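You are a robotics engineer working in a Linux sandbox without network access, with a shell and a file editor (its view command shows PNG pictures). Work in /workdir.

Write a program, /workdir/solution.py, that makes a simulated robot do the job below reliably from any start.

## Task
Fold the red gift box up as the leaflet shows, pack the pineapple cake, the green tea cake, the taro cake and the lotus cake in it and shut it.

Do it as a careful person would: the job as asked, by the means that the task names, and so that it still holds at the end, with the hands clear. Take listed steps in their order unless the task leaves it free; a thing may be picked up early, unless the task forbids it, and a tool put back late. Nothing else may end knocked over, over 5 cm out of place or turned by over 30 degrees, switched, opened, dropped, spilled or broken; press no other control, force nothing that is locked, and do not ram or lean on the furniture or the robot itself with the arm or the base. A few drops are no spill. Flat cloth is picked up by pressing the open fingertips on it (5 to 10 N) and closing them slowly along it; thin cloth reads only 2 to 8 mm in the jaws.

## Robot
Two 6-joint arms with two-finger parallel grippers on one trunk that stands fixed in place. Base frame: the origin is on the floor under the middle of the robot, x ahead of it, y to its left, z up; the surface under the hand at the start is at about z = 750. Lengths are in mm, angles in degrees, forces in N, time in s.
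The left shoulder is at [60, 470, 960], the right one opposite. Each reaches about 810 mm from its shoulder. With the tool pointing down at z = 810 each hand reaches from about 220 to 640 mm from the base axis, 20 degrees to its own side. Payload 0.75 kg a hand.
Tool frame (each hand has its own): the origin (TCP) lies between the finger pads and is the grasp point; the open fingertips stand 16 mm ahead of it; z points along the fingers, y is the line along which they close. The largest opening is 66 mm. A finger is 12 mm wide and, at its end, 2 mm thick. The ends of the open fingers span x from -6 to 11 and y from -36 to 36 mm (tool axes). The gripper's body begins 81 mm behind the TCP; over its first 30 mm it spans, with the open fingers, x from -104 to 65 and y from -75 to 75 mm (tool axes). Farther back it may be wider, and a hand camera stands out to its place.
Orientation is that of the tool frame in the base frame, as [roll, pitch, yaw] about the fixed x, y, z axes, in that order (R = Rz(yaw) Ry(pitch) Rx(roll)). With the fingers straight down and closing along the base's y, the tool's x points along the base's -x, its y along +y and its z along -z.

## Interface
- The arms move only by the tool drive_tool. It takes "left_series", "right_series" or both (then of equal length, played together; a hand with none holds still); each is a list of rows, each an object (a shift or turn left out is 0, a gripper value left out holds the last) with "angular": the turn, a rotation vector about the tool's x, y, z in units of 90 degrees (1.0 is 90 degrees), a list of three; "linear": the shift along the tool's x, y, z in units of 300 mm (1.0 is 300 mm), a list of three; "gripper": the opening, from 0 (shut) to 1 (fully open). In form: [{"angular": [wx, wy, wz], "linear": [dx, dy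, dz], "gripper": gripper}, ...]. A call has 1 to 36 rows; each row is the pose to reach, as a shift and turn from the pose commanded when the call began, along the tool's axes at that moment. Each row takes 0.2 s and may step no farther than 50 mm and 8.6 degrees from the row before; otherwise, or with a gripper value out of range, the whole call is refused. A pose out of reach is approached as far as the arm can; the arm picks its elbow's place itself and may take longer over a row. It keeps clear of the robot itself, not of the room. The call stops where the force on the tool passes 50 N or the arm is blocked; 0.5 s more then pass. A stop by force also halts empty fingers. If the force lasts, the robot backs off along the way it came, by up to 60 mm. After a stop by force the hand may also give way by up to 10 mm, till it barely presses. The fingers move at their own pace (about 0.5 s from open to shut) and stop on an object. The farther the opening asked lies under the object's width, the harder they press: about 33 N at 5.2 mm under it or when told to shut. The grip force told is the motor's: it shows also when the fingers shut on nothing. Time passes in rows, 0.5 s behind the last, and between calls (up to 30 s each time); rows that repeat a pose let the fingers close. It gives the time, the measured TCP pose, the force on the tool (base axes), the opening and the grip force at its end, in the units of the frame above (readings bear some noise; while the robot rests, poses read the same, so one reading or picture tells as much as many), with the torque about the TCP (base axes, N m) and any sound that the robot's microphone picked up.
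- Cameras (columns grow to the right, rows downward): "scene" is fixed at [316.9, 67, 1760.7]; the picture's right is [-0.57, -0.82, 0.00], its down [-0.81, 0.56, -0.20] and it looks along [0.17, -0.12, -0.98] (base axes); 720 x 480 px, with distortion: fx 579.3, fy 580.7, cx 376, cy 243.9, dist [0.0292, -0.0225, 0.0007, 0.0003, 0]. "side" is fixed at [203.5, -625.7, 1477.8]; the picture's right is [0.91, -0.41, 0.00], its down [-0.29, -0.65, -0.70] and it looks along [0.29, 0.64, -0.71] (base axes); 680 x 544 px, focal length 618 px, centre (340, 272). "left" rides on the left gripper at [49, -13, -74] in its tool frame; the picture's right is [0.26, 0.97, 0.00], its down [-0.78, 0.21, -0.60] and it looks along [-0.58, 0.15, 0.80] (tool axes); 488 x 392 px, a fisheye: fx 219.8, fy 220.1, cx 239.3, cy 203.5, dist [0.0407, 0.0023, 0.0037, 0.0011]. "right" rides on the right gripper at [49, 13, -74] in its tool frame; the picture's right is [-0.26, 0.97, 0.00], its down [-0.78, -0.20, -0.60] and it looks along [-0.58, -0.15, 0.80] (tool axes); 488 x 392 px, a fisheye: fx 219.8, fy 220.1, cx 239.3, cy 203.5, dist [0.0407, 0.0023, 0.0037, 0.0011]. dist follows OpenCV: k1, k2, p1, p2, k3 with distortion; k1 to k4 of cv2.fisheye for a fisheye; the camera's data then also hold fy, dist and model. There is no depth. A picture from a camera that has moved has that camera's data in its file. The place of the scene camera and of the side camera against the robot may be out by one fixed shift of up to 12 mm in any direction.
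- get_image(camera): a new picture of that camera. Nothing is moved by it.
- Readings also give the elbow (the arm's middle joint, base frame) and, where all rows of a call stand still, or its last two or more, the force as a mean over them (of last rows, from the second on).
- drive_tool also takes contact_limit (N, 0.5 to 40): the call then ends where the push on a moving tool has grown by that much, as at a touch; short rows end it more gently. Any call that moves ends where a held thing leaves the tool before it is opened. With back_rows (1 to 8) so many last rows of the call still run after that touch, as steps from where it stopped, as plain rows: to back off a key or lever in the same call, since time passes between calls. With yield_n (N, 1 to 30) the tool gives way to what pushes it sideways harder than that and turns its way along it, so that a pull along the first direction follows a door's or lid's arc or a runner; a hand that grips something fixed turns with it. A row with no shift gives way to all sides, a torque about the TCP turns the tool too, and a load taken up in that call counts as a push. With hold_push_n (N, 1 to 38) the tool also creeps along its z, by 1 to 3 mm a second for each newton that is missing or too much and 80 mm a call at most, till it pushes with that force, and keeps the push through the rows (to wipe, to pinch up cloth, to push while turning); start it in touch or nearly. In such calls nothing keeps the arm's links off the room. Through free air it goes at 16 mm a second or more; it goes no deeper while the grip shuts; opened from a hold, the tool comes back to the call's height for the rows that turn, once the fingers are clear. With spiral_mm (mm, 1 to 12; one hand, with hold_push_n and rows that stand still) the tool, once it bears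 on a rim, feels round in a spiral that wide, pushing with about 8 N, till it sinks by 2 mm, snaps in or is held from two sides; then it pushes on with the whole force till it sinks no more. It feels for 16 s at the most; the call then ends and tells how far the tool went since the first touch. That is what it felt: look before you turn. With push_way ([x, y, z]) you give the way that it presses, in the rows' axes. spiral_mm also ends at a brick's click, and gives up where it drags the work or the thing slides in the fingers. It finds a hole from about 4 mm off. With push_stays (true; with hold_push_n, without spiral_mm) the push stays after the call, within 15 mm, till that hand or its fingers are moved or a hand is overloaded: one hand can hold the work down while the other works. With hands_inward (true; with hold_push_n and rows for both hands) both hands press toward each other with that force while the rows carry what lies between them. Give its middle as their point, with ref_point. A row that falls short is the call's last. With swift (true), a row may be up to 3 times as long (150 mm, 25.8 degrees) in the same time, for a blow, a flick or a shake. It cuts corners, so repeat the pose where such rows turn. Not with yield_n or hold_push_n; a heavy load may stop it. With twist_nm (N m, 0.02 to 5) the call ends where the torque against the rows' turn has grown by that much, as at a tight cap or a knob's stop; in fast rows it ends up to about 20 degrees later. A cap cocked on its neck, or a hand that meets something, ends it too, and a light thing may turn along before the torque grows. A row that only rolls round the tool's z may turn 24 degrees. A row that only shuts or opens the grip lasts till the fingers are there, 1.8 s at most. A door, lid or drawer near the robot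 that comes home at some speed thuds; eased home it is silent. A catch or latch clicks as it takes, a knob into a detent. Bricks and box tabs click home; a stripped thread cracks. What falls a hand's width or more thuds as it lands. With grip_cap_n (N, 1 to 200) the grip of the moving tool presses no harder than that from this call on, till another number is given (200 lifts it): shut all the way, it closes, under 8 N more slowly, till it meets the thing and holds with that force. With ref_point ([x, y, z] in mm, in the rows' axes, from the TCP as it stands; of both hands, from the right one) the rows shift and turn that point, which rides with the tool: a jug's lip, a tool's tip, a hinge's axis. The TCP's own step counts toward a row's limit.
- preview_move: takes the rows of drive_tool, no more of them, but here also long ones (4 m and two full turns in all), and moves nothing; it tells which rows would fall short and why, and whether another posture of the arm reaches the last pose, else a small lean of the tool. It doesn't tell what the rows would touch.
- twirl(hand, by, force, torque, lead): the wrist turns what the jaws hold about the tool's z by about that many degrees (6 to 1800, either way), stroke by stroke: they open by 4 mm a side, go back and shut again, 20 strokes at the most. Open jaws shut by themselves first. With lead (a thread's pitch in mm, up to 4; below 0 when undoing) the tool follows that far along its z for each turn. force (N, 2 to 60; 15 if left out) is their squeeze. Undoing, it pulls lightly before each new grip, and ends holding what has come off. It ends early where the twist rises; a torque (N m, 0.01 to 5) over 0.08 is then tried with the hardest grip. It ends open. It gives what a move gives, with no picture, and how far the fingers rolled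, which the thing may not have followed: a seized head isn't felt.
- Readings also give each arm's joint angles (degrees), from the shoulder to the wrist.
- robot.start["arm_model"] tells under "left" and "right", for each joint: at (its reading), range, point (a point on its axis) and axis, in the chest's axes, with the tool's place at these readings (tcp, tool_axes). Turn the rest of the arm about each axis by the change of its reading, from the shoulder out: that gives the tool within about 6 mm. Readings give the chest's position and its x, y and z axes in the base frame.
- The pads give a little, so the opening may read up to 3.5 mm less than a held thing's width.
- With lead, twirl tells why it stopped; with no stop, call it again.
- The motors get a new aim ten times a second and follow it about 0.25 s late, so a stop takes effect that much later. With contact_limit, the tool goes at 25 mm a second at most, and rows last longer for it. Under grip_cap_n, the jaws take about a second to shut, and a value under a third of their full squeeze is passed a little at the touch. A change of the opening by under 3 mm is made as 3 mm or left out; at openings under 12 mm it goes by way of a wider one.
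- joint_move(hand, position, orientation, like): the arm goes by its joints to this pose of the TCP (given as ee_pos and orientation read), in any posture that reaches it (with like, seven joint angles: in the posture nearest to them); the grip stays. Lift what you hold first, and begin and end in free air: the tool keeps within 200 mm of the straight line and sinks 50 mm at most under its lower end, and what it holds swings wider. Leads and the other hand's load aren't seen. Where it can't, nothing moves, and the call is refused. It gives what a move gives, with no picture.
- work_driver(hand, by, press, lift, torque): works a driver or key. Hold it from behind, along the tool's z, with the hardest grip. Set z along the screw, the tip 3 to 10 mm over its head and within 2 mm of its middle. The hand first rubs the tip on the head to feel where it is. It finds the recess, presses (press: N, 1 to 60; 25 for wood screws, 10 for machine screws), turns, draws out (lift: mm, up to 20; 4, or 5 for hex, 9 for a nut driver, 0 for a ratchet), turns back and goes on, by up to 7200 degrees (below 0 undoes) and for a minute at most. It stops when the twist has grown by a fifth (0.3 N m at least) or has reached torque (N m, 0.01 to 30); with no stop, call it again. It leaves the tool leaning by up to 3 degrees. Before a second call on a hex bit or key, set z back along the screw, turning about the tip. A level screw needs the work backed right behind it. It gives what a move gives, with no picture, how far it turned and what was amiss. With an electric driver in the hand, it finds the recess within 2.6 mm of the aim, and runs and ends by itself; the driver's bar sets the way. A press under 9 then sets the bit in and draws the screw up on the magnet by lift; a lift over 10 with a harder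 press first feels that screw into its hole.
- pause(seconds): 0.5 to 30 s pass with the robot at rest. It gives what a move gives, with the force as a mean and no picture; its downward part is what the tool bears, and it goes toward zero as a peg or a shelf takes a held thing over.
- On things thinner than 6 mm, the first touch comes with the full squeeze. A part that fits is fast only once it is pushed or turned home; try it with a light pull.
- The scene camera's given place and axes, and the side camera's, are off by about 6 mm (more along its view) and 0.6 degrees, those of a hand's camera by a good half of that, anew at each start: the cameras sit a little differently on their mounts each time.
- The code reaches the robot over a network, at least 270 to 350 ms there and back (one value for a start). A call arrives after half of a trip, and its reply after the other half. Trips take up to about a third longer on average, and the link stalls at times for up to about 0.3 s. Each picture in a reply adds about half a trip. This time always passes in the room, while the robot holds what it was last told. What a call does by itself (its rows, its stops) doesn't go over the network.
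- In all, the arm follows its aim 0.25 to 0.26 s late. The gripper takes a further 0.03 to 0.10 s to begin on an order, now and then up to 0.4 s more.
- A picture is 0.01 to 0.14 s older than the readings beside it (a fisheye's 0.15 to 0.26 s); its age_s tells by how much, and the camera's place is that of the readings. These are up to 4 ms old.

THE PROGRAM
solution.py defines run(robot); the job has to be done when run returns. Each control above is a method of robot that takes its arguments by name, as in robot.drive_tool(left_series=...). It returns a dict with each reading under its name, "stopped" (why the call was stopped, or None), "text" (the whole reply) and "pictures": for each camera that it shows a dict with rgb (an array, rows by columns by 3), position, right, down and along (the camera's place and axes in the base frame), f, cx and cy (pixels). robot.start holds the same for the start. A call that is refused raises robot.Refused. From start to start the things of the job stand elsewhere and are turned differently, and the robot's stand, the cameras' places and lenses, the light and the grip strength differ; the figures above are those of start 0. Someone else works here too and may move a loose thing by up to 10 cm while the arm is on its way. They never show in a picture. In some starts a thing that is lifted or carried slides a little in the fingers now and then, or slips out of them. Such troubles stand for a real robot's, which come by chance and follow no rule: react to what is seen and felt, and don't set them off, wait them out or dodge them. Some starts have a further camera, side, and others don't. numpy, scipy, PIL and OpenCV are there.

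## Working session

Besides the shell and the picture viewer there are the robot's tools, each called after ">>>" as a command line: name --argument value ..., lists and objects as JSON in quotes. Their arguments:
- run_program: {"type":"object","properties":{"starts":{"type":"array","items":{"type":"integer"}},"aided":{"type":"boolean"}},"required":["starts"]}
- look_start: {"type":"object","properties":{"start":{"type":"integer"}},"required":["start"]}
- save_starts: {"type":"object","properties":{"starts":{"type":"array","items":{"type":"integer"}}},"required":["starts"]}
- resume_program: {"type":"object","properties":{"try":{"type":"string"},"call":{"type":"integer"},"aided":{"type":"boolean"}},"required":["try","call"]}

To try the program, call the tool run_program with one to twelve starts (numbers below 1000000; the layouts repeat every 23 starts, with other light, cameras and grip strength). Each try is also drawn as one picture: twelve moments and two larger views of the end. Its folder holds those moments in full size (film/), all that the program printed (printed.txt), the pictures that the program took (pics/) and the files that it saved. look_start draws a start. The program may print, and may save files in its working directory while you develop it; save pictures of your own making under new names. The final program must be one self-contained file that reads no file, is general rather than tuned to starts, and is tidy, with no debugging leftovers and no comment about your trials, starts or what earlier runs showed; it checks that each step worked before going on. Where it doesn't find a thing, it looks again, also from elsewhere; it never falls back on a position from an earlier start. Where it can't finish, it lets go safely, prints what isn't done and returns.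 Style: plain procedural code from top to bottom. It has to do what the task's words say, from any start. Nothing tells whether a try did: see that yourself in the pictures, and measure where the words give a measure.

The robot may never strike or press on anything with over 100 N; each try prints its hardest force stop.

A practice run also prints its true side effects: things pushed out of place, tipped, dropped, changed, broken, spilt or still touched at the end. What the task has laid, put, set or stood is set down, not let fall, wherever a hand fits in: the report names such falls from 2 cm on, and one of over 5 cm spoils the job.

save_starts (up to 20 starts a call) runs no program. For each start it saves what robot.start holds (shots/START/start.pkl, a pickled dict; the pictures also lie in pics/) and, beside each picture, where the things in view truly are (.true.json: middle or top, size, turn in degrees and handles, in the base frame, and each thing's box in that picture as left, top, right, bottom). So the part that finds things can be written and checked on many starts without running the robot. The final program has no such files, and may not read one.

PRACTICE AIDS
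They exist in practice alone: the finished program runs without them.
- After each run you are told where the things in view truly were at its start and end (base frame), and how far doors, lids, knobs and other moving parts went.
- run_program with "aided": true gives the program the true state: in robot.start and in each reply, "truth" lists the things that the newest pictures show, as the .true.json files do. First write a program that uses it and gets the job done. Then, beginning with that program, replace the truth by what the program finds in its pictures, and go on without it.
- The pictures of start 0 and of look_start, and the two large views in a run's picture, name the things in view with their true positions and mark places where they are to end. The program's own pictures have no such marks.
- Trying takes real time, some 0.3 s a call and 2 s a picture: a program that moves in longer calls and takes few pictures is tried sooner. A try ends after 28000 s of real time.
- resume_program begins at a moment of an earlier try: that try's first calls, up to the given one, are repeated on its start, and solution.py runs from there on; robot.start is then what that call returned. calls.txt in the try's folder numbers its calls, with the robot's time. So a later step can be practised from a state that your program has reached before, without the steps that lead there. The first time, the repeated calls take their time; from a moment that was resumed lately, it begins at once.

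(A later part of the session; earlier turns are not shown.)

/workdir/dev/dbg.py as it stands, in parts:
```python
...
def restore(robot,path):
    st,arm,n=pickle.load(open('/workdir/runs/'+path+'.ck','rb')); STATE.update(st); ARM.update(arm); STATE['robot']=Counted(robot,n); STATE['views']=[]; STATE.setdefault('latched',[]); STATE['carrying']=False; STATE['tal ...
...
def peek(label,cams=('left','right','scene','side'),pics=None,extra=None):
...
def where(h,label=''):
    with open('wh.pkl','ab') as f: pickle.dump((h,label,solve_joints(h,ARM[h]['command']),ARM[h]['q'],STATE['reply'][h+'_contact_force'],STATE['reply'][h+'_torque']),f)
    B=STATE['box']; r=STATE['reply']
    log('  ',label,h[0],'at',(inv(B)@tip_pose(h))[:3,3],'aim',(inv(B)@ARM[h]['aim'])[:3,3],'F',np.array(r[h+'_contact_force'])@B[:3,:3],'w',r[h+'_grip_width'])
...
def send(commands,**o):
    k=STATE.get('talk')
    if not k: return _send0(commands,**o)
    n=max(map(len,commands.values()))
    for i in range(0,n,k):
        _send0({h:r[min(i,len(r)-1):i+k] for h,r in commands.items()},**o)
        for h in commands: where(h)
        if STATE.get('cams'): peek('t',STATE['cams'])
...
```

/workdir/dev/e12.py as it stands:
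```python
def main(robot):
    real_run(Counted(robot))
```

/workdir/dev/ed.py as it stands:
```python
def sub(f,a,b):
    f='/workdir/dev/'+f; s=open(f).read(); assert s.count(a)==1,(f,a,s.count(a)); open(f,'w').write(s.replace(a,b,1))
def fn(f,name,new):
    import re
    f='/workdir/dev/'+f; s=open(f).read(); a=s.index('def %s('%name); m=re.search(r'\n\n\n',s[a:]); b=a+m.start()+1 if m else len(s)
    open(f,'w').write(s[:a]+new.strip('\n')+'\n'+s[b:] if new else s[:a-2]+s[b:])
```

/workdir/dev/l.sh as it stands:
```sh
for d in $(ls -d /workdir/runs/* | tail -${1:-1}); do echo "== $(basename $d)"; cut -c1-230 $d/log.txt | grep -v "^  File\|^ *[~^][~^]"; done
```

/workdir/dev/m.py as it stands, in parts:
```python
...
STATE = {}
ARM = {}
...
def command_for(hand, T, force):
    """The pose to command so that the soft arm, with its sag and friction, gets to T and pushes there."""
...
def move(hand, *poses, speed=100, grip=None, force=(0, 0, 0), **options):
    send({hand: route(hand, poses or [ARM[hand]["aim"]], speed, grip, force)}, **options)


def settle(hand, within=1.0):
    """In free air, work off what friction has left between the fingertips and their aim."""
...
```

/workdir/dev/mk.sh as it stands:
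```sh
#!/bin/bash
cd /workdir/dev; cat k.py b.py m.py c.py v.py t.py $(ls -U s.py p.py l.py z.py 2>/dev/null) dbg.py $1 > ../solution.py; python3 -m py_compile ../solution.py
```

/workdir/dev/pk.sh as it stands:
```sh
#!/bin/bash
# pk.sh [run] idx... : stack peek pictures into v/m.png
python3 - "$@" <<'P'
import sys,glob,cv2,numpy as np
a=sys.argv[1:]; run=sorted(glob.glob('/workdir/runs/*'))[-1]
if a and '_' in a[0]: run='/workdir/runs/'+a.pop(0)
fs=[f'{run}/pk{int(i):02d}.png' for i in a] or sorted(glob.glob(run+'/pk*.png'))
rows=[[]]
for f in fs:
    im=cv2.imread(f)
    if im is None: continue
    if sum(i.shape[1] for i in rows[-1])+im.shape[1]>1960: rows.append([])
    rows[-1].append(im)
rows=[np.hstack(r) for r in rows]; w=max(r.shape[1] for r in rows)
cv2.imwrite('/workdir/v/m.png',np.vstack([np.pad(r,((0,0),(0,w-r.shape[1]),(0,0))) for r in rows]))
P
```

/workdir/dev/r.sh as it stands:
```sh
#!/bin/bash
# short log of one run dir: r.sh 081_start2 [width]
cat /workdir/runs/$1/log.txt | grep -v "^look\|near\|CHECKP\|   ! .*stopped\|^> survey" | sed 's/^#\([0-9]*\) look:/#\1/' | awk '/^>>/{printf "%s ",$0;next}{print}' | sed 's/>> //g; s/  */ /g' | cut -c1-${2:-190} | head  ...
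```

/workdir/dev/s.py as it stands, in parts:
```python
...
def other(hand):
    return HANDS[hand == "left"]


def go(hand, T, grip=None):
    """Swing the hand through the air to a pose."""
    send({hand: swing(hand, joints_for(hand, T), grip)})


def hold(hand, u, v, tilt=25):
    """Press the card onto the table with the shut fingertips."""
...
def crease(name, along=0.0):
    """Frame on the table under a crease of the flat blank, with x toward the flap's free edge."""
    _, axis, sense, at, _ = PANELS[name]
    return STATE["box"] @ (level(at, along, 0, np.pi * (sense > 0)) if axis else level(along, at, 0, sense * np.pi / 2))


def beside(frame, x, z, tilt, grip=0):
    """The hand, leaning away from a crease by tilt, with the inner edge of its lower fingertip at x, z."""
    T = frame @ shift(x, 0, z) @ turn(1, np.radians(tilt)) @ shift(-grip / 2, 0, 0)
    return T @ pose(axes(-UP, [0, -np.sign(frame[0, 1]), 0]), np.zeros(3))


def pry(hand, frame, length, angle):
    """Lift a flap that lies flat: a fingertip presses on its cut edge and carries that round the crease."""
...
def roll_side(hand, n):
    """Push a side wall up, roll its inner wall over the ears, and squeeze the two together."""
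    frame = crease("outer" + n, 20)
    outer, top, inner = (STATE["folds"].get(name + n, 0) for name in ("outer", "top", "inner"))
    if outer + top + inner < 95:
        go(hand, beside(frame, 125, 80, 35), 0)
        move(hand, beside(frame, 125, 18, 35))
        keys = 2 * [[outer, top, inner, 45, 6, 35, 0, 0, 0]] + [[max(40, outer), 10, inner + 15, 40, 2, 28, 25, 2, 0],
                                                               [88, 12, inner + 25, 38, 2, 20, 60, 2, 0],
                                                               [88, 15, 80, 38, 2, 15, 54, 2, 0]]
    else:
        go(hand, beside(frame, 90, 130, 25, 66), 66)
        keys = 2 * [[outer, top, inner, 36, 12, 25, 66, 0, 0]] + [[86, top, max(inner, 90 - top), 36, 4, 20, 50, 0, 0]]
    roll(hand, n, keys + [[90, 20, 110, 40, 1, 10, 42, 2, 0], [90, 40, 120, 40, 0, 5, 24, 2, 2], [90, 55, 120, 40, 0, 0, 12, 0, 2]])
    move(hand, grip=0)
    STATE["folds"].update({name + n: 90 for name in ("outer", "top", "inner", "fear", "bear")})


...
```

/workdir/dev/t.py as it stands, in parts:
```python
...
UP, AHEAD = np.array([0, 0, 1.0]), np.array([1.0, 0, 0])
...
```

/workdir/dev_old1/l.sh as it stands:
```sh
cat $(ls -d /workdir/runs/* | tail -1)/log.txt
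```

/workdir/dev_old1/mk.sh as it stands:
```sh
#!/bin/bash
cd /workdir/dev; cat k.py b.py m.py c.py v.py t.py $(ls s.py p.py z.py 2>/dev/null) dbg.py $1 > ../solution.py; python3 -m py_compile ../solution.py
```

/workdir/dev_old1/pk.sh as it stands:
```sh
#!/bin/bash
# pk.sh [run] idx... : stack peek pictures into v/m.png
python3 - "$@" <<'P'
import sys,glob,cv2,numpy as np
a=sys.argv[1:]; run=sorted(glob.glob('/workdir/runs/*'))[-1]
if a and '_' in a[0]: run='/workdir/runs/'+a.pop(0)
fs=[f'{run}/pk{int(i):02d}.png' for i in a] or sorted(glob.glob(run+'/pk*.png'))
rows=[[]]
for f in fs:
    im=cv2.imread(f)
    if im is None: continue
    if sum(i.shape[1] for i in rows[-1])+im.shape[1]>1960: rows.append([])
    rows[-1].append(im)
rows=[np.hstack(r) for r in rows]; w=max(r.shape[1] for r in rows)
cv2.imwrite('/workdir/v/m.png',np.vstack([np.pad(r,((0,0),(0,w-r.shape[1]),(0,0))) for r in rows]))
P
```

```bash
cd /workdir/dev; ./l.sh 1 | sed 's/np.float64//g' | head -40; ./pk.sh 1 2 3
```

```text
== 082_start2
{'front': (73.82546311166182), 'fear+': (79.1591183384321), 'fear-': (81.37402198417865), 'back': (66.94710450626106), 'lid': (-43.48661861993855), 'tuck': (-6.6508726449
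#0 held: back=89 bear-=82 fear-=81 front=88 lid=-46 | box 400 1 743 90 t0
    l at [210.2  23.   84.7] aim [213.3  20.   80. ] F [1.4 4.  1.3] w 0.0
#1 t: inner+=29 | box 400 1 743 90 t0
    l at [213.2  20.8  79.9] aim [213.3  20.   80. ] F [1.5 3.4 1.9] w 0.0
#2 t:  | box 400 1 743 90 t0
    l at [212.6  21.5  17.1] aim [213.3  20.   18. ] F [1.1 3.7 2. ] w 0.0
#3 t:  | box 400 1 743 90 t0
    l at [194.9  19.2  16.8] aim [83.8 20.  18.8] F [6.3 4.4 4.3] w 0.0
#4 t:  | box 400 -1 743 90 t0
    l at [145.8  20.4  74.2] aim [83.8 20.  18.8] F [3.8 2.4 1. ] w 25.1
#5 t: bear+=85 bear-=90 fear+=79 fear-=87 inner+=63 outer+=22 outer-=2 top+=12 | box 400 -3 746 90 t2
    l at [85.3 20.  69.2] aim [83.8 20.  18.8] F [4.9 3.1 1.8] w 59.8
#6 t: bear+=88 bear-=88 fear+=88 fear-=85 inner+=72 outer+=74 | box 400 -3 743 91 t0
    l at [78.9 20.1 54.5] aim [83.8 20.  18.8] F [4.7 4.  1.6] w 52.9
#7 t: inner+=95 | box 400 -3 743 91 t0
    l at [71.8 19.7 37.8] aim [83.8 20.  18.8] F [3.2 3.8 5.9] w 42.1
#8 t: fear+=95 inner+=116 outer+=82 top+=10 | box 400 -3 743 91 t0
    l at [71.3 19.6 35.7] aim [83.8 20.  18.8] F [ 2.3  3.9 17.5] w 37.0
#9 t: bear+=90 bear-=86 fear-=83 inner+=140 outer+=90 top+=12 | box 400 -2 743 90 t0
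    l at [78.8 19.7 23.9] aim [83.8 20.  18.8] F [3.1 3.1 6.9] w 16.9
#10 t: inner+=130 outer-=1 top+=37 | box 400 -2 743 90 t0
    l at [81.9 19.1 22.2] aim [83.8 20.  18.8] F [4.6 4.1 6. ] w 10.3
#11 t: inner+=123 top+=56 | box 400 -2 743 90 t0
CHECKPOINT end call 312
```

View /workdir/v/m.png

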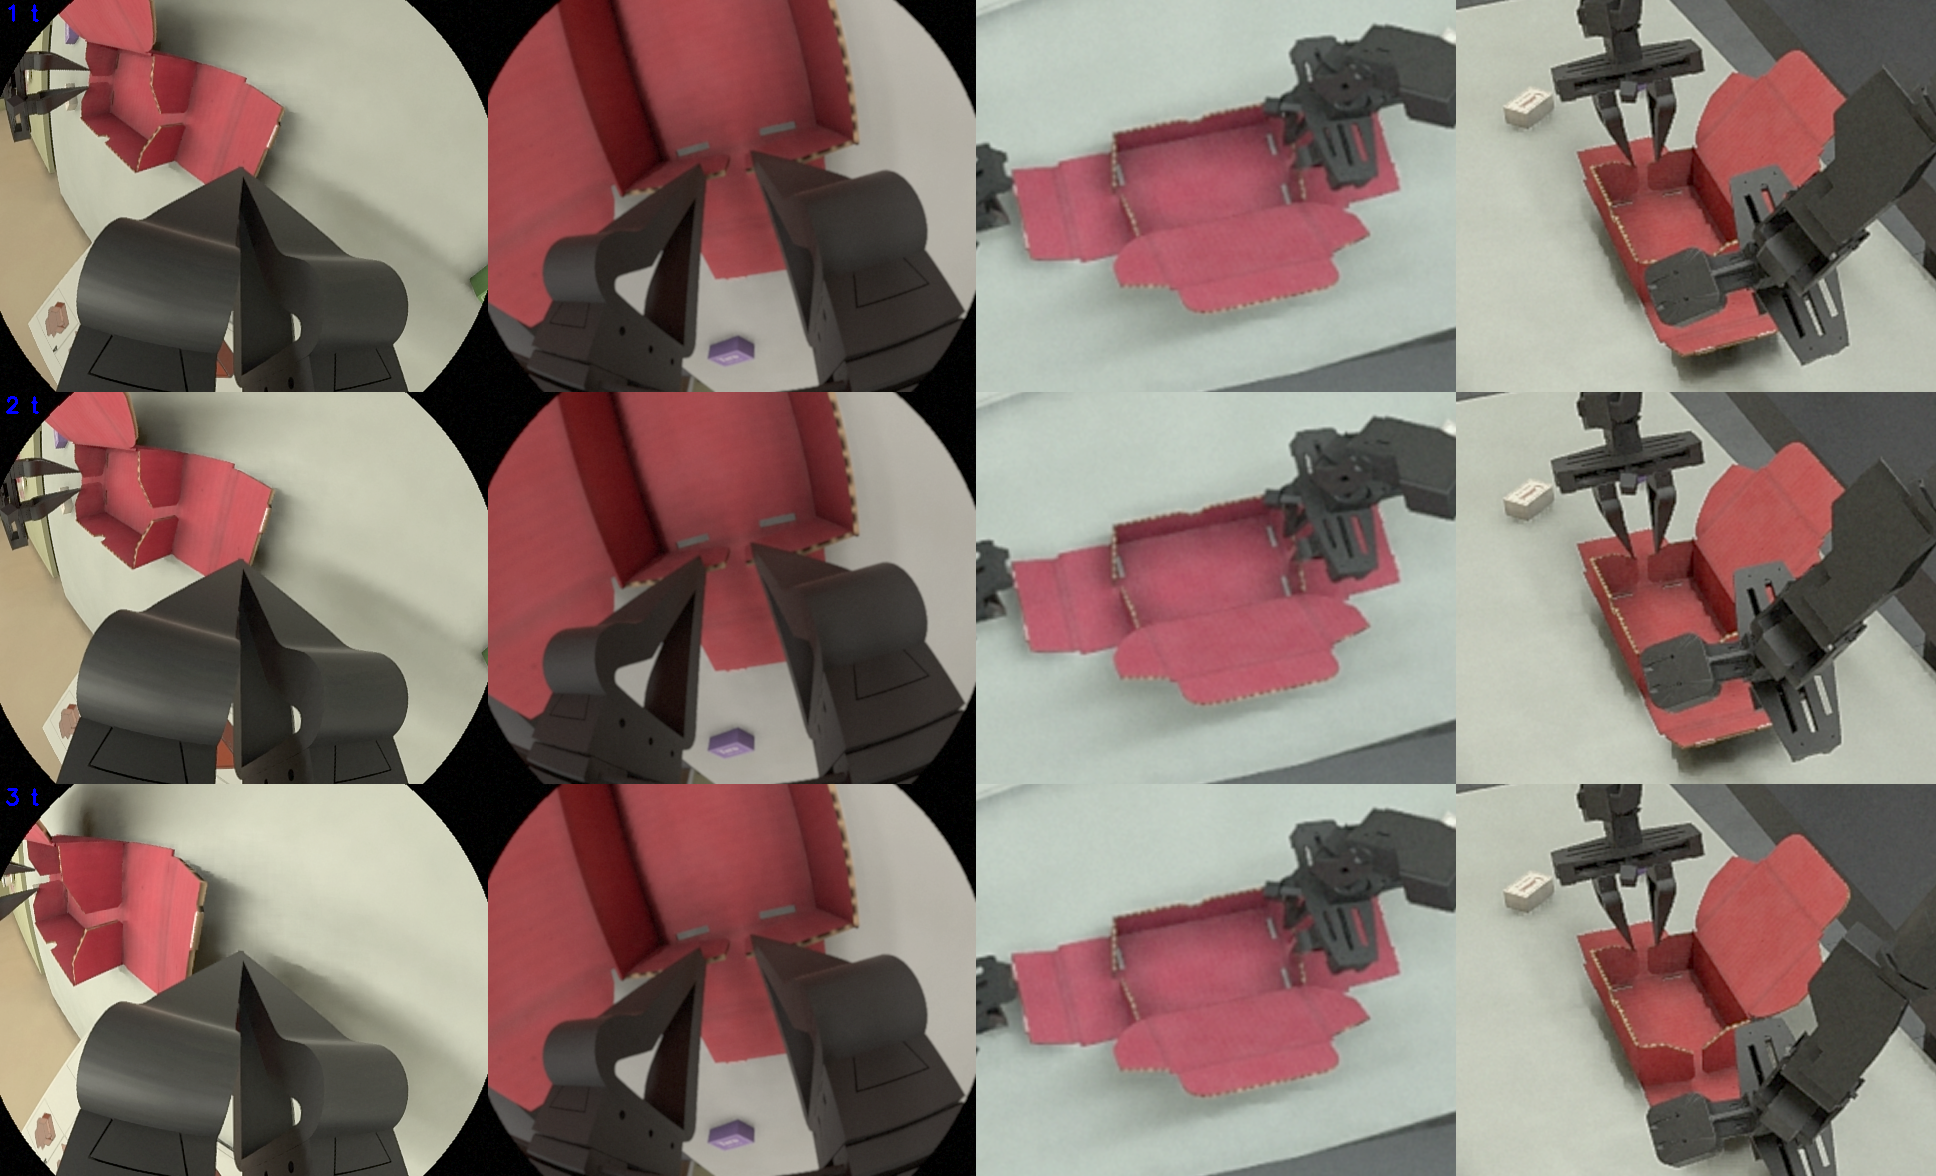

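```bash
cd /workdir/dev; python3 - <<'E'
from ed import *
sub('s.py','''        go(hand, beside(frame, 125, 80, 35), 0)
        move(hand, beside(frame, 125, 18, 35))
        keys = 2 * [[outer, top, inner, 45, 6, 35, 0, 0, 0]] + [[max(40, outer), 10, inner + 15, 40, 2, 28, 25, 2, 0],
                                                               [88, 12, inner + 25, 38, 2, 20, 60, 2, 0],
                                                               [88, 15, 80, 38, 2, 15, 54, 2, 0]]
''','''        go(hand, beside(frame, 125, 80, 45), 0)
        move(hand, beside(frame, 125, 18, 45))
        keys = 2 * [[outer, top, inner, 45, 6, 45, 0, 0, 0]]
        keys += [[max(8, outer), 6, 44, 26, 2, 45, 0, 2, 0], [max(45, outer), 10, 46, 24, 2, 35, 20, 2, 0],
                 [88, 12, 55, 30, 2, 20, 56, 2, 0], [88, 15, 80, 38, 2, 15, 54, 2, 0]]
''')
E
cat > e23.py <<'E'
def main(robot):
    restore(robot,'081_start16/109')
    hold('left',28,30,40); where('left'); peek('held',('right',))
    STATE['talk']=3; STATE['cams']=('right',)
    pry('right',crease('front',28),53,65); where('left')
E
./mk.sh e23.py
```

```text
(no output)
```

>>> resume_program --try "081_start16" --call 109 --aided true

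```text
start 16: the program ran to its end; ended at 244 s after 35 calls; force stops 0; side effects: gift box is still touched; picture: runs/083_start16/film.png
truly, at the start (base frame, mm): red gift box middle [389.0, 74.0, 755.0], turned -69.0 degrees; pineapple cake middle [522.0, 362.0, 764.0], turned -121.0 degrees; red gift box inside top [393.0, 75.0, 756.0], turned -69.0 degrees; green tea cake middle [572.0, 295.0, 764.0], turned 176.0 degrees; taro cake middle [611.0, -94.0, 764.0], turned 42.0 degrees; lotus cake middle [655.0, -180.0, 764.0], turned 140.0 degrees; red gift box left back ear middle [424.0, 204.0, 755.0], turned to 0.0 degrees (shut 90.0, open 0.0); red gift box left inner wall middle [326.0, 236.0, 755.0], turned to 0.0 degrees (shut 90.0, open 0.0); red gift box left wall top middle [337.0, 209.0, 755.0], turned to 0.0 degrees (shut 90.0, open 0.0); red gift box left outer wall middle [347.0, 181.0, 755.0], turned to -0.0 degrees (shut 90.0, open 0.0); red gift box left lid wing middle [504.0, 221.0, 755.0], turned to 0.0 degrees (shut 90.0, open 0.0); red gift box left front ear middle [276.0, 146.0, 755.0], turned to -0.0 degrees (shut 90.0, open 0.0); red gift box back wall middle [464.0, 103.0, 755.0], turned to -0.0 degrees (shut 90.0, open 0.0); red gift box lid middle [538.0, 131.0, 755.0], turned to -0.0 degrees (shut 90.0, open 0.0); red gift box front wall middle [314.0, 45.0, 755.0], turned to 0.0 degrees (shut 90.0, open 0.0); red gift box tuck flap middle [608.0, 159.0, 755.0], turned to -0.0 degrees (shut 90.0, open 0.0)
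truly, at the end (base frame, mm): red gift box middle [406.0, -23.0, 755.0], turned -5.0 degrees; pineapple cake middle [522.0, 362.0, 764.0], turned -121.0 degrees; red gift box inside top [406.0, -19.0, 756.0], turned -5.0 degrees; green tea cake middle [344.0, 403.0, 764.0], turned 175.0 degrees; taro cake middle [393.0, -339.0, 764.0], turned 72.0 degrees; lotus cake middle [655.0, -180.0, 764.0], turned 140.0 degrees; red gift box back wall middle [412.0, 58.0, 755.0], turned to 0.0 degrees (shut 90.0, open 0.0); red gift box front wall middle [399.0, -103.0, 755.0], turned to 0.3 degrees (shut 90.0, open 0.0); red gift box right back ear middle [520.0, 48.0, 755.0], turned to 0.0 degrees (shut 90.0, open 0.0); red gift box right outer wall middle [520.0, -32.0, 755.0], turned to 0.1 degrees (shut 90.0, open 0.0); red gift box right front ear middle [508.0, -110.0, 755.0], turned to 0.0 degrees (shut 90.0, open 0.0); red gift box lid middle [418.0, 136.0, 755.0], turned to -0.0 degrees (shut 90.0, open 0.0); red gift box right wall top middle [550.0, -34.0, 755.0], turned to -0.0 degrees (shut 90.0, open 0.0); red gift box right lid wing middle [514.0, 130.0, 755.0], turned to 0.0 degrees (shut 90.0, open 0.0); red gift box left back ear middle [304.0, 65.0, 755.0], turned to 0.0 degrees (shut 90.0, open 0.0); red gift box left outer wall middle [291.0, -14.0, 755.0], turned to 0.0 degrees (shut 90.0, open 0.0)
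truly, parts that move: red gift box left back ear turns from 90 (shut) to 0 (open) degrees: 0 at the start, 0 to 0 on the way, 0 at the end; red gift box left inner wall turns from 90 (shut) to 0 (open) degrees: 0 at the start, 0 to 0 on the way, 0 at the end; red gift box left wall top turns from 90 (shut) to 0 (open) degrees: 0 at the start, 0 to 0 on the way, 0 at the end; red gift box left outer wall turns from 90 (shut) to 0 (open) degrees: -0 at the start, -0 to -0 on the way, 0 at the end; red gift box left lid wing turns from 90 (shut) to 0 (open) degrees: 0 at the start, 0 to 0 on the way, -0 at the end; red gift box left front ear turns from 90 (shut) to 0 (open) degrees: -0 at the start, -0 to -0 on the way, 0 at the end; red gift box back wall turns from 90 (shut) to 0 (open) degrees: -0 at the start, -0 to -0 on the way, 0 at the end; red gift box lid turns from 90 (shut) to 0 (open) degrees: -0 at the start, -0 to -0 on the way, -0 at the end
```

```bash
cd /workdir/dev; ./l.sh 1 | sed 's/aim \[[^]]*\]//' | head -44; grep "^look" ../runs/081_start16/log.txt | head -4 | cut -c1-100
```

```text
== 083_start16
    l at [27.2 29.5  2.6]  F [-2.5  3.  18.1] w 0.0
#0 held:  | box 400 -30 755 -2 t0
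    r at [ -25.6 -124.9  114.1]  F [-4.2 -1.6  0.3] w 65.7
#1 t:  | box 400 -30 755 -2 t0
    r at [ 19.8 -86.3  70.9]  F [-3.3 -4.3 -0.2] w 65.7
#2 t:  | box 400 -30 755 -2 t0
    r at [ 27.8 -77.6  68.9]  F [-3.7 -2.4  1.1] w 65.7
#3 t:  | box 400 -30 755 -2 t0
    r at [ 27.3 -78.9  23.1]  F [0.9 0.7 1.4] w 65.7
#4 t:  | box 400 -30 755 -2 t0
    r at [ 27.1 -79.   15.8]  F [1.1 0.2 2.2] w 65.7
#5 t:  | box 400 -30 755 -2 t0
    r at [ 27.4 -78.   15.4]  F [-2.4 -3.2  2.2] w 65.7
#6 t:  | box 400 -30 755 -2 t0
    r at [ 27.5 -77.8   9.1]  F [-1.5 -3.1 12.7] w 65.9
#7 t:  | box 400 -30 755 -2 t0
    r at [ 28.5 -74.4   9.3]  F [ -5.9 -15.4   8.6] w 65.9
#8 t:  | box 402 -29 755 -2 t0
    r at [ 27.6 -69.6  10.6]  F [ -2.1 -11.   -1. ] w 65.9
#9 t:  | box 405 -23 755 -5 t0
    r at [ 27.7 -69.3  10.6]  F [ 4.8 -4.5 -4.1] w 65.9
#10 t:  | box 405 -23 755 -5 t0
    r at [ 27.2 -68.9  16.5]  F [ 5.6 -3.1 -3.2] w 65.9
#11 t:  | box 406 -23 755 -5 t0
    r at [ 10.4 -44.8  37.6]  F [ 0.6 -0.3 -3.1] w 65.7
#12 t:  | box 406 -23 755 -5 t0
    r at [ 10.3 -34.   50. ]  F [-4.8 -4.5  0.8] w 65.7
#13 t:  | box 406 -23 755 -5 t0
    r at [ 11.9 -31.1  50.9]  F [-3.8 -4.7  0.6] w 65.7
#14 t:  | box 406 -23 755 -5 t0
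    r at [ 28.6 -51.4  68. ]  F [ 5.9  5.4 -2.8] w 65.7
#15 t:  | box 406 -23 755 -5 t0
    r at [ 28.1 -51.9  68.6]  F [ 6.4  6.  -2.7] w 65.7
#16 t:  | box 406 -23 755 -5 t0
    l at [33.6 35.3  2.6]  F [ 0.1  2.4 16.9] w 0.0
CHECKPOINT end call 144
look 0.85 (0s) box [389.6  77.2 753.5] -68.4 moved [-0.1 -0.1  0. ] 
look 0.86 (0s) box [401.4 -25.7 753.5] -1.9 moved [-1.6  4.3 -1.9] 
look 0.86 (0s) box [404.6 -22.  753.5] -3.2 moved [ 3.1  3.8 -1.3] fear-=-12
look 0.86 (0s) box [408.2 -17.6 753.5] -4.9 moved [ 3.3  4.6 -1.7] fear-=-9
```

```bash
cd /workdir/dev; python3 - <<'E'
from ed import *
fn('s.py','pry','''def pry(hand, frame, length, angle):
    """Lift a flap that lies flat: a fingertip presses on its cut edge and carries that round the crease.

    The other hand, which holds the box down, leans against that push."""
    out, push, holder = frame[:3, 0], 9 + 200 / length, other(hand)
    go(hand, beside(frame, length + 3, 60, 14, 66), 66)
    move(hand, beside(frame, length + 3, 8, 14, 66))
    settle(hand)
    move(hand, beside(frame, length + 3, -1.5, 14, 66), speed=20, force=-3 * UP)
    stops = [(length + 3 * (1 - t), -1.5, -t * push * out - 3 * UP) for t in (0.5, 1)]
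    stops += [(length - 2 * t, 4.5 * t - 1.5, -push * out - 2 * UP) for t in np.linspace(0.1, 1, 7)]
    for a in np.radians(angle) * np.array([0.1, 0.2, 0.33, 0.46, 0.6, 0.74, 0.88, 1, 1]):
        c, s = np.cos(a), np.sin(a)
        stops.append((length * c, length * s, -(push - 1) * (c * out + s * UP) + 200 / length * (c * UP - s * out)))
    stops += [((length + gap) * c, (length + gap) * s, 0 * UP) for gap in (7, 15)]
    send({hand: [(command_for(hand, beside(frame, x, z, 14, 66), force), 66) for x, z, force in stops],
          holder: [(command_for(holder, ARM[holder]["aim"], -0.75 * (force @ out) * out - 24 * UP), 0) for _, _, force in stops]})
''')
E
./mk.sh e12.py
```

```text
(no output)
```

>>> run_program --starts '[16,2,20,12]' --aided true

```text
start 16: the program ran to its end; ended at 1269 s after 601 calls; force stops 0; side effects: none; picture: runs/084_start16/film.png
truly, at the start (base frame, mm): red gift box middle [389.0, 74.0, 755.0], turned -69.0 degrees; pineapple cake middle [522.0, 362.0, 764.0], turned -121.0 degrees; red gift box inside top [393.0, 75.0, 756.0], turned -69.0 degrees; green tea cake middle [572.0, 295.0, 764.0], turned 176.0 degrees; taro cake middle [611.0, -94.0, 764.0], turned 42.0 degrees; lotus cake middle [655.0, -180.0, 764.0], turned 140.0 degrees; red gift box left back ear middle [424.0, 204.0, 755.0], turned to 0.0 degrees (shut 90.0, open 0.0); red gift box left inner wall middle [326.0, 236.0, 755.0], turned to 0.0 degrees (shut 90.0, open 0.0); red gift box left wall top middle [337.0, 209.0, 755.0], turned to 0.0 degrees (shut 90.0, open 0.0); red gift box left outer wall middle [347.0, 181.0, 755.0], turned to -0.0 degrees (shut 90.0, open 0.0); red gift box left lid wing middle [504.0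, 221.0, 755.0], turned to 0.0 degrees (shut 90.0, open 0.0); red gift box left front ear middle [276.0, 146.0, 755.0], turned to -0.0 degrees (shut 90.0, open 0.0); red gift box back wall middle [464.0, 103.0, 755.0], turned to -0.0 degrees (shut 90.0, open 0.0); red gift box lid middle [538.0, 131.0, 755.0], turned to -0.0 degrees (shut 90.0, open 0.0); red gift box front wall middle [314.0, 45.0, 755.0], turned to 0.0 degrees (shut 90.0, open 0.0); red gift box tuck flap middle [608.0, 159.0, 755.0], turned to -0.0 degrees (shut 90.0, open 0.0)
truly, at the end (base frame, mm): red gift box middle [425.0, 30.0, 755.0], turned 75.0 degrees; pineapple cake middle [522.0, 362.0, 764.0], turned -121.0 degrees; red gift box inside top [422.0, 31.0, 756.0], turned 75.0 degrees; green tea cake middle [336.0, 403.0, 764.0], turned 176.0 degrees; taro cake middle [398.0, -336.0, 764.0], turned 43.0 degrees; lotus cake middle [655.0, -180.0, 764.0], turned 140.0 degrees; red gift box right inner wall middle [471.0, 196.0, 766.0], turned to 25.0 degrees (shut 90.0, open 0.0); red gift box right lid wing middle [319.0, 160.0, 805.0], turned to 0.9 degrees (shut 90.0, open 0.0); red gift box right wall top middle [464.0, 170.0, 755.0], turned to -1.2 degrees (shut 90.0, open 0.0); red gift box right back ear middle [402.0, 129.0, 789.0], turned to 81.4 degrees (shut 90.0, open 0.0); red gift box right outer wall middle [456.0, 141.0, 755.0], turned to 0.1 degrees (shut 90.0, open 0.0); red gift box left inner wall middle [379.0, -138.0, 757.0], turned to 1.0 degrees (shut 90.0, open 0.0); red gift box right front ear middle [493.0, 108.0, 787.0], turned to 70.8 degrees (shut 90.0, open 0.0); red gift box left wall top middle [387.0, -109.0, 755.0], turned to 1.0 degrees (shut 90.0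, open 0.0); red gift box left front ear middle [445.0, -78.0, 786.0], turned to 51.8 degrees (shut 90.0, open 0.0); red gift box lid middle [295.0, 67.0, 804.0], turned to -50.4 degrees (shut 90.0, open 0.0)
truly, parts that move: red gift box left back ear turns from 90 (shut) to 0 (open) degrees: 0 at the start, -34 to 161.7 on the way, 64.9 at the end; red gift box left inner wall turns from 90 (shut) to 0 (open) degrees: 0 at the start, -0.1 to 1 on the way, 1 at the end; red gift box left wall top turns from 90 (shut) to 0 (open) degrees: 0 at the start, -0.4 to 1.1 on the way, 1 at the end; red gift box left outer wall turns from 90 (shut) to 0 (open) degrees: -0 at the start, -1.7 to 1.9 on the way, 0.4 at the end; red gift box left lid wing turns from 90 (shut) to 0 (open) degrees: 0 at the start, 0 to 7 on the way, 1.2 at the end; red gift box left front ear turns from 90 (shut) to 0 (open) degrees: -0 at the start, -73.4 to 154.9 on the way, 51.8 at the end; red gift box back wall turns from 90 (shut) to 0 (open) degrees: -0 at the start, -0 to 159.8 on the way, 56.2 at the end; red gift box lid turns from 90 (shut) to 0 (open) degrees: -0 at the start, -99.8 to 34.8 on the way, -50.4 at the end

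start 2: the program ran to its end; ended at 737 s after 361 calls; force stops 0; side effects: gift box front is still touched; picture: runs/084_start2/film.png
truly, at the start (base frame, mm): red gift box middle [396.0, 18.0, 743.0], turned -35.0 degrees; pineapple cake middle [324.0, 535.0, 752.0], turned -56.0 degrees; red gift box inside top [398.0, 21.0, 744.0], turned -35.0 degrees; green tea cake middle [367.0, 406.0, 752.0], turned -96.0 degrees; taro cake middle [414.0, -206.0, 752.0], turned 29.0 degrees; lotus cake middle [595.0, -188.0, 752.0], turned 42.0 degrees; red gift box left lid wing middle [411.0, 205.0, 743.0], turned to 0.0 degrees (shut 90.0, open 0.0); red gift box left back ear middle [353.0, 145.0, 743.0], turned to 0.0 degrees (shut 90.0, open 0.0); red gift box front wall middle [349.0, -47.0, 743.0], turned to 0.0 degrees (shut 90.0, open 0.0); red gift box right front ear middle [438.0, -109.0, 743.0], turned to -0.0 degrees (shut 90.0, open 0.0); red gift box left wall top middle [278.0, 102.0, 743.0], turned to 0.0 degrees (shut 90.0, open 0.0); red gift box left inner wall middle [254.0, 119.0, 743.0], turned to 0.0 degrees (shut 90.0, open 0.0); red gift box left outer wall middle [302.0, 85.0, 743.0], turned to -0.0 degrees (shut 90.0, open 0.0); red gift box left front ear middle [262.0, 16.0, 743.0], turned to -0.0 degrees (shut 90.0, open 0.0); red gift box lid middle [488.0, 148.0, 743.0], turned to -0.0 degrees (shut 90.0, open 0.0); red gift box back wall middle [443.0, 84.0, 743.0], turned to -0.0 degrees (shut 90.0, open 0.0)
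truly, at the end (base frame, mm): red gift box middle [279.0, -73.0, 756.0], turned -45.0 degrees; pineapple cake middle [324.0, 535.0, 752.0], turned -56.0 degrees; red gift box inside top [282.0, -70.0, 756.0], turned -45.0 degrees; green tea cake middle [367.0, 406.0, 752.0], turned -96.0 degrees; taro cake middle [328.0, -337.0, 752.0], turned 29.0 degrees; lotus cake middle [479.0, -302.0, 752.0], turned 42.0 degrees; red gift box right inner wall middle [391.0, -174.0, 788.0], turned to 77.9 degrees (shut 90.0, open 0.0); red gift box right front ear middle [318.0, -162.0, 798.0], turned to 78.8 degrees (shut 90.0, open 0.0); red gift box right wall top middle [382.0, -175.0, 762.0], turned to -0.4 degrees (shut 90.0, open 0.0); red gift box right outer wall middle [361.0, -154.0, 759.0], turned to 7.3 degrees (shut 90.0, open 0.0); red gift box right back ear middle [392.0, -103.0, 772.0], turned to 47.6 degrees (shut 90.0, open 0.0); red gift box front wall middle [239.0, -114.0, 795.0], turned to 64.4 degrees (shut 90.0, open 0.0); red gift box tuck flap middle [434.0, 80.0, 762.0], turned to 0.3 degrees (shut 90.0, open 0.0); red gift box left lid wing middle [316.0, 93.0, 761.0], turned to -37.3 degrees (shut 90.0, open 0.0)
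truly, parts that move: red gift box left lid wing turns from 90 (shut) to 0 (open) degrees: 0 at the start, -59 to 1.2 on the way, -37.3 at the end; red gift box left back ear turns from 90 (shut) to 0 (open) degrees: 0 at the start, -33.3 to 162.9 on the way, 78.5 at the end; red gift box front wall turns from 90 (shut) to 0 (open) degrees: 0 at the start, 0 to 153.3 on the way, 64.4 at the end; red gift box right front ear turns from 90 (shut) to 0 (open) degrees: -0 at the start, -47.9 to 155.4 on the way, 78.8 at the end; red gift box left wall top turns from 90 (shut) to 0 (open) degrees: 0 at the start, 0 to 0 on the way, 0 at the end; red gift box left inner wall turns from 90 (shut) to 0 (open) degrees: 0 at the start, 0 to 0 on the way, 0 at the end; red gift box left outer wall turns from 90 (shut) to 0 (open) degrees: -0 at the start, -0 to 1.1 on the way, 1.1 at the end; red gift box left front ear turns from 90 (shut) to 0 (open) degrees: -0 at the start, -47.9 to 154.2 on the way, 76 at the end

start 20: the program ran to its end; ended at 1427 s after 716 calls; force stops 0; side effects: none; picture: runs/084_start20/film.png
truly, at the start (base frame, mm): red gift box middle [533.0, -2.0, 757.0], turned 87.0 degrees; pineapple cake middle [608.0, 274.0, 767.0], turned -134.0 degrees; red gift box inside top [529.0, -1.0, 759.0], turned 87.0 degrees; green tea cake middle [451.0, 363.0, 767.0], turned 13.0 degrees; taro cake middle [399.0, -216.0, 767.0], turned -5.0 degrees; lotus cake middle [672.0, -222.0, 767.0], turned -154.0 degrees; red gift box right lid wing middle [377.0, 102.0, 757.0], turned to 0.0 degrees (shut 90.0, open 0.0); red gift box right back ear middle [459.0, 110.0, 757.0], turned to 0.0 degrees (shut 90.0, open 0.0);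 red gift box left lid wing middle [368.0, -90.0, 757.0], turned to 0.0 degrees (shut 90.0, open 0.0); red gift box right inner wall middle [541.0, 172.0, 757.0], turned to 0.0 degrees (shut 90.0, open 0.0); red gift box right wall top middle [540.0, 143.0, 757.0], turned to 0.0 degrees (shut 90.0, open 0.0); red gift box right outer wall middle [538.0, 113.0, 757.0], turned to -0.0 degrees (shut 90.0, open 0.0); red gift box lid middle [374.0, 6.0, 757.0], turned to -0.0 degrees (shut 90.0, open 0.0); red gift box tuck flap middle [299.0, 9.0, 757.0], turned to -0.0 degrees (shut 90.0, open 0.0); red gift box left back ear middle [449.0, -106.0, 757.0], turned to 0.0 degrees (shut 90.0, open 0.0); red gift box back wall middle [452.0, 2.0, 757.0], turned to -0.0 degrees (shut 90.0, open 0.0)
truly, at the end (base frame, mm): red gift box left wall top middle [411.0, -59.0, 810.0], turned to 93.7 degrees (shut 90.0, open 0.0); red gift box right wall top middle [411.0, 111.0, 810.0], turned to 92.1 degrees (shut 90.0, open 0.0); red gift box left outer wall middle [411.0, -62.0, 784.0], turned to 89.5 degrees (shut 90.0, open 0.0); red gift box left lid wing middle [411.0, -51.0, 789.0], turned to 88.8 degrees (shut 90.0, open 0.0); red gift box right outer wall middle [411.0, 115.0, 784.0], turned to 89.5 degrees (shut 90.0, open 0.0); red gift box left inner wall middle [411.0, -55.0, 784.0], turned to 85.5 degrees (shut 90.0, open 0.0); red gift box right lid wing middle [411.0, 104.0, 789.0], turned to 88.8 degrees (shut 90.0, open 0.0); red gift box right inner wall middle [411.0, 108.0, 784.0], turned to 87.1 degrees (shut 90.0, open 0.0); red gift box lid middle [410.0, 26.0, 808.0], turned to 91.5 degrees (shut 90.0, open 0.0); red gift box back wall middle [357.0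, 26.0, 784.0], turned to 91.1 degrees (shut 90.0, open 0.0); red gift box front wall middle [465.0, 26.0, 784.0], turned to 89.4 degrees (shut 90.0, open 0.0)
truly, parts that move: red gift box right lid wing turns from 90 (shut) to 0 (open) degrees: 0 at the start, 0 to 96.1 on the way, 88.8 at the end; red gift box right back ear turns from 90 (shut) to 0 (open) degrees: 0 at the start, -49.4 to 162.7 on the way, 89.5 at the end; red gift box left lid wing turns from 90 (shut) to 0 (open) degrees: 0 at the start, 0 to 95.2 on the way, 88.8 at the end; red gift box right inner wall turns from 90 (shut) to 0 (open) degrees: 0 at the start, 0 to 116.3 on the way, 87.1 at the end; red gift box right wall top turns from 90 (shut) to 0 (open) degrees: 0 at the start, 0 to 95 on the way, 92.1 at the end; red gift box right outer wall turns from 90 (shut) to 0 (open) degrees: -0 at the start, -0 to 90.5 on the way, 89.5 at the end; red gift box lid turns from 90 (shut) to 0 (open) degrees: -0 at the start, -92.6 to 91.5 on the way, 91.5 at the end; red gift box tuck flap turns from 90 (shut) to 0 (open) degrees: -0 at the start, -2.3 to 110.5 on the way, 88 at the end

start 12: the program ran to its end; ended at 1407 s after 706 calls; force stops 1, the hardest at 50 N; side effects: gift box left dust is still touched; picture: runs/084_start12/film.png
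truly, at the start (base frame, mm): red gift box middle [402.0, 71.0, 747.0], turned -165.0 degrees; pineapple cake middle [416.0, 259.0, 757.0], turned -19.0 degrees; red gift box inside top [403.0, 67.0, 749.0], turned -165.0 degrees; green tea cake middle [322.0, 255.0, 757.0], turned -136.0 degrees; taro cake middle [494.0, -397.0, 757.0], turned 37.0 degrees; lotus cake middle [283.0, -105.0, 757.0], turned 113.0 degrees; red gift box front wall middle [381.0, 149.0, 747.0], turned to 0.0 degrees (shut 90.0, open 0.0); red gift box right back ear middle [318.0, -34.0, 747.0], turned to 0.0 degrees (shut 90.0, open 0.0); red gift box right lid wing middle [351.0, -109.0, 747.0], turned to 0.0 degrees (shut 90.0, open 0.0); red gift box left front ear middle [485.0, 176.0, 747.0], turned to -0.0 degrees (shut 90.0, open 0.0); red gift box right front ear middle [276.0, 119.0, 747.0], turned to -0.0 degrees (shut 90.0, open 0.0); red gift box right wall top middle [262.0, 33.0, 747.0], turned to 0.0 degrees (shut 90.0, open 0.0); red gift box right inner wall middle [234.0, 25.0, 747.0], turned to 0.0 degrees (shut 90.0, open 0.0); red gift box right outer wall middle [291.0, 41.0, 747.0], turned to -0.0 degrees (shut 90.0, open 0.0); red gift box left outer wall middle [513.0, 102.0, 747.0], turned to -0.0 degrees (shut 90.0, open 0.0); red gift box back wall middle [423.0, -7.0, 747.0], turned to -0.0 degrees (shut 90.0, open 0.0)
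truly, at the end (base frame, mm): red gift box middle [328.0, -14.0, 748.0], turned 48.0 degrees; pineapple cake middle [459.0, 334.0, 757.0], turned -18.0 degrees; red gift box inside top [325.0, -12.0, 750.0], turned 48.0 degrees; green tea cake middle [337.0, 334.0, 757.0], turned -135.0 degrees; taro cake middle [494.0, -397.0, 757.0], turned 37.0 degrees; lotus cake middle [339.0, -337.0, 757.0], turned 113.0 degrees; red gift box right lid wing middle [318.0, 126.0, 833.0], turned to 0.6 degrees (shut 90.0, open 0.0); red gift box tuck flap middle [211.0, 95.0, 880.0], turned to -1.0 degrees (shut 90.0, open 0.0); red gift box right inner wall middle [430.0, 98.0, 777.0], turned to 76.8 degrees (shut 90.0, open 0.0); red gift box left front ear middle [292.0, -103.0, 777.0], turned to 79.2 degrees (shut 90.0, open 0.0); red gift box right back ear middle [366.0, 80.0, 775.0], turned to 64.7 degrees (shut 90.0, open 0.0); red gift box right wall top middle [425.0, 92.0, 751.0], turned to -0.1 degrees (shut 90.0, open 0.0)
truly, parts that move: red gift box front wall turns from 90 (shut) to 0 (open) degrees: 0 at the start, 0 to 150.1 on the way, 84.3 at the end; red gift box right back ear turns from 90 (shut) to 0 (open) degrees: 0 at the start, -36.6 to 162.9 on the way, 64.7 at the end; red gift box right lid wing turns from 90 (shut) to 0 (open) degrees: 0 at the start, 0 to 1.4 on the way, 0.6 at the end; red gift box left front ear turns from 90 (shut) to 0 (open) degrees: -0 at the start, -41.3 to 155.5 on the way, 79.2 at the end; red gift box right front ear turns from 90 (shut) to 0 (open) degrees: -0 at the start, -41.3 to 153.1 on the way, 76 at the end; red gift box right wall top turns from 90 (shut) to 0 (open) degrees: 0 at the start, -0.4 to 10.3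 on the way, -0.1 at the end; red gift box right inner wall turns from 90 (shut) to 0 (open) degrees: 0 at the start, 0 to 142.1 on the way, 76.8 at the end; red gift box right outer wall turns from 90 (shut) to 0 (open) degrees: -0 at the start, -0 to 7.9 on the way, 4.6 at the end
```

```bash
cd /workdir/dev; for s in 16 2 12; do echo == $s; ./r.sh 084_start$s 170 | sed -n '/raise_walls/,$p' | head -15; done; echo == 20; ./r.sh 084_start20 | grep -i "trouble\|work_side\|work_front\|work_lid"
```

```text
== 16
102 raise_walls 102 work_front right #2 front=24 | box 402 -32 755 -1 t0
120 work_front right #3 fear+=-35 fear-=-35 front=83 | box 406 -29 755 -1 t0
133 work_back left #4 lid=26 | box 405 -29 755 -1 t0
151 work_back left #5 back=79 bear+=-34 bear-=-34 lid=-44 | box 407 -32 755 0 t0
168 fold_ears left + 168 turn_box #6 bear+=-26 bear-=-31 | box 404 -3 755 90 t0
183 work_ears left #7 bear+=86 fear+=78 | box 404 -4 755 90 t0
199 fold_ears right - 199 work_ears right #8 bear-=84 fear-=80 | box 404 -4 755 90 t0
215 fold_side left + 215 work_side left + #9 inner+=34 | box 402 -3 755 89 t0
231 work_side left + #10 bear+=82 fear-=62 lid=-47 | box 333 46 755 51 t0
289 turn_box #11 | box 405 -4 755 90 t0
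302 work_side left + #12 | box 336 -4 755 86 t0
364 turn_box #13 | box 405 -5 755 90 t0
378 work_side left + #14 | box 331 33 755 55 t0
445 turn_box #15 bear-=74 | box 405 -3 755 90 t0
459 work_side left + #16 back=67 bear-=84 front=64 inner+=24 lid=-50 | box 370 -81 755 88 t0
== 2
111 raise_walls 111 work_front right #3 front=22 | box 407 -26 743 -9 t0
124 work_front right #4 fear+=-33 fear-=-33 front=80 | box 412 -22 743 -8 t0
137 work_back left #5 lid=26 | box 412 -22 743 -8 t0
156 work_back left #6 back=79 bear+=-33 bear-=-33 lid=-45 | box 411 -23 743 -8 t0
173 fold_ears left + 173 turn_box #7 bear+=-27 | box 399 0 743 90 t0
188 work_ears left #8 bear+=85 fear+=79 | box 399 0 743 90 t0
204 fold_ears right - 204 work_ears right #9 bear-=84 fear-=79 | box 400 -1 743 90 t0
220 fold_side left + 220 work_side left + #10 inner+=30 | box 400 -1 743 90 t0
235 work_side left + #11 back=69 bear+=48 inner+=78 lid=-44 outer+=7 wing+=-6 wing-=-59 | box 318 57 743 14 t0
295 turn_box #12 front=52 lid=-41 wing-=-40 | box 323 -49 743 -25 t0
311 turn_box #13 back=56 front=58 lid=-50 wing-=-37 | box 284 -65 756 -36 t14
324 turn_box #14 front=62 | box 281 -74 756 -39 t14
337 turn_box #15 front=64 | box 279 -73 756 -45 t14
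TROUBLE the box doesn't turn ['fold_side:1607', 'face_box:1565']
#16 trouble: | box 279 -73 756 -45 t14
== 12
187 raise_walls 187 work_front left #7 front=8 | box 389 60 747 -179 t0
205 work_front left #8 front=30 | box 389 61 747 -179 t0
221 work_front left TROUBLE stopped in row 20 (left hand): limit at 50 N ['work_front:1523', 'press_front_wall:942', 'send:1740', 'send:356']
#9 trouble: fear+=-41 fear-=-41 front=150 | box 389 61 747 -179 t0
#10 fear+=-20 fear-=-20 front=84 | box 390 60 747 -179 t0
243 work_back right #11 lid=27 | box 390 60 747 -179 t0
260 work_back right #12 back=79 bear+=-33 bear-=-33 lid=-46 | box 390 60 747 -179 t0
277 fold_ears left + 277 turn_box #13 bear-=-30 | box 404 -2 747 90 t0
293 work_ears left #14 bear+=84 fear+=78 | box 405 -2 747 90 t0
309 fold_ears right - 309 work_ears right #15 bear-=83 fear-=79 | box 404 -2 747 90 t0
325 fold_side left + 325 work_side left + #16 inner+=29 | box 404 -2 747 90 t0
343 work_side left + #17 bear+=65 inner+=80 lid=-43 outer+=5 | box 323 -16 750 43 t2
402 turn_box #18 | box 405 -4 747 90 t0
416 work_side left + #19 | box 329 -17 748 44 t1
470 turn_box #20 | box 405 -1 747 90 t0
== 20
96 raise_walls 96 work_front right #3 front=22 | box 409 -30 757 2 t0
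114 work_front right #4 fear+=-33 fear-=-33 front=79 | box 411 -26 758 3 t0
221 fold_side left + 221 work_side left + #11 inner+=8 top+=5 | box 401 0 757 89 t0
239 work_side left + #12 bear-=78 fear-=68 front=61 | box 359 -50 758 67 t0
314 work_side left + ! 329 heard: click, click
342 fold_side right - 342 work_side right - #15 fear+=90 inner-=6 top-=6 | box 403 8 757 91 t0
360 work_side right - #16 | box 403 13 757 91 t0
376 work_side right - #17 | box 402 18 757 91 t0
393 work_side right - #18 | box 401 21 757 91 t0
425 work_side right - #20 | box 406 7 757 90 t0
441 work_side right - ! 454 heard: click, click
692 work_lid #31 back=91 front=89 lid=92 wing-=89 | box 411 26 757 90 t0
```

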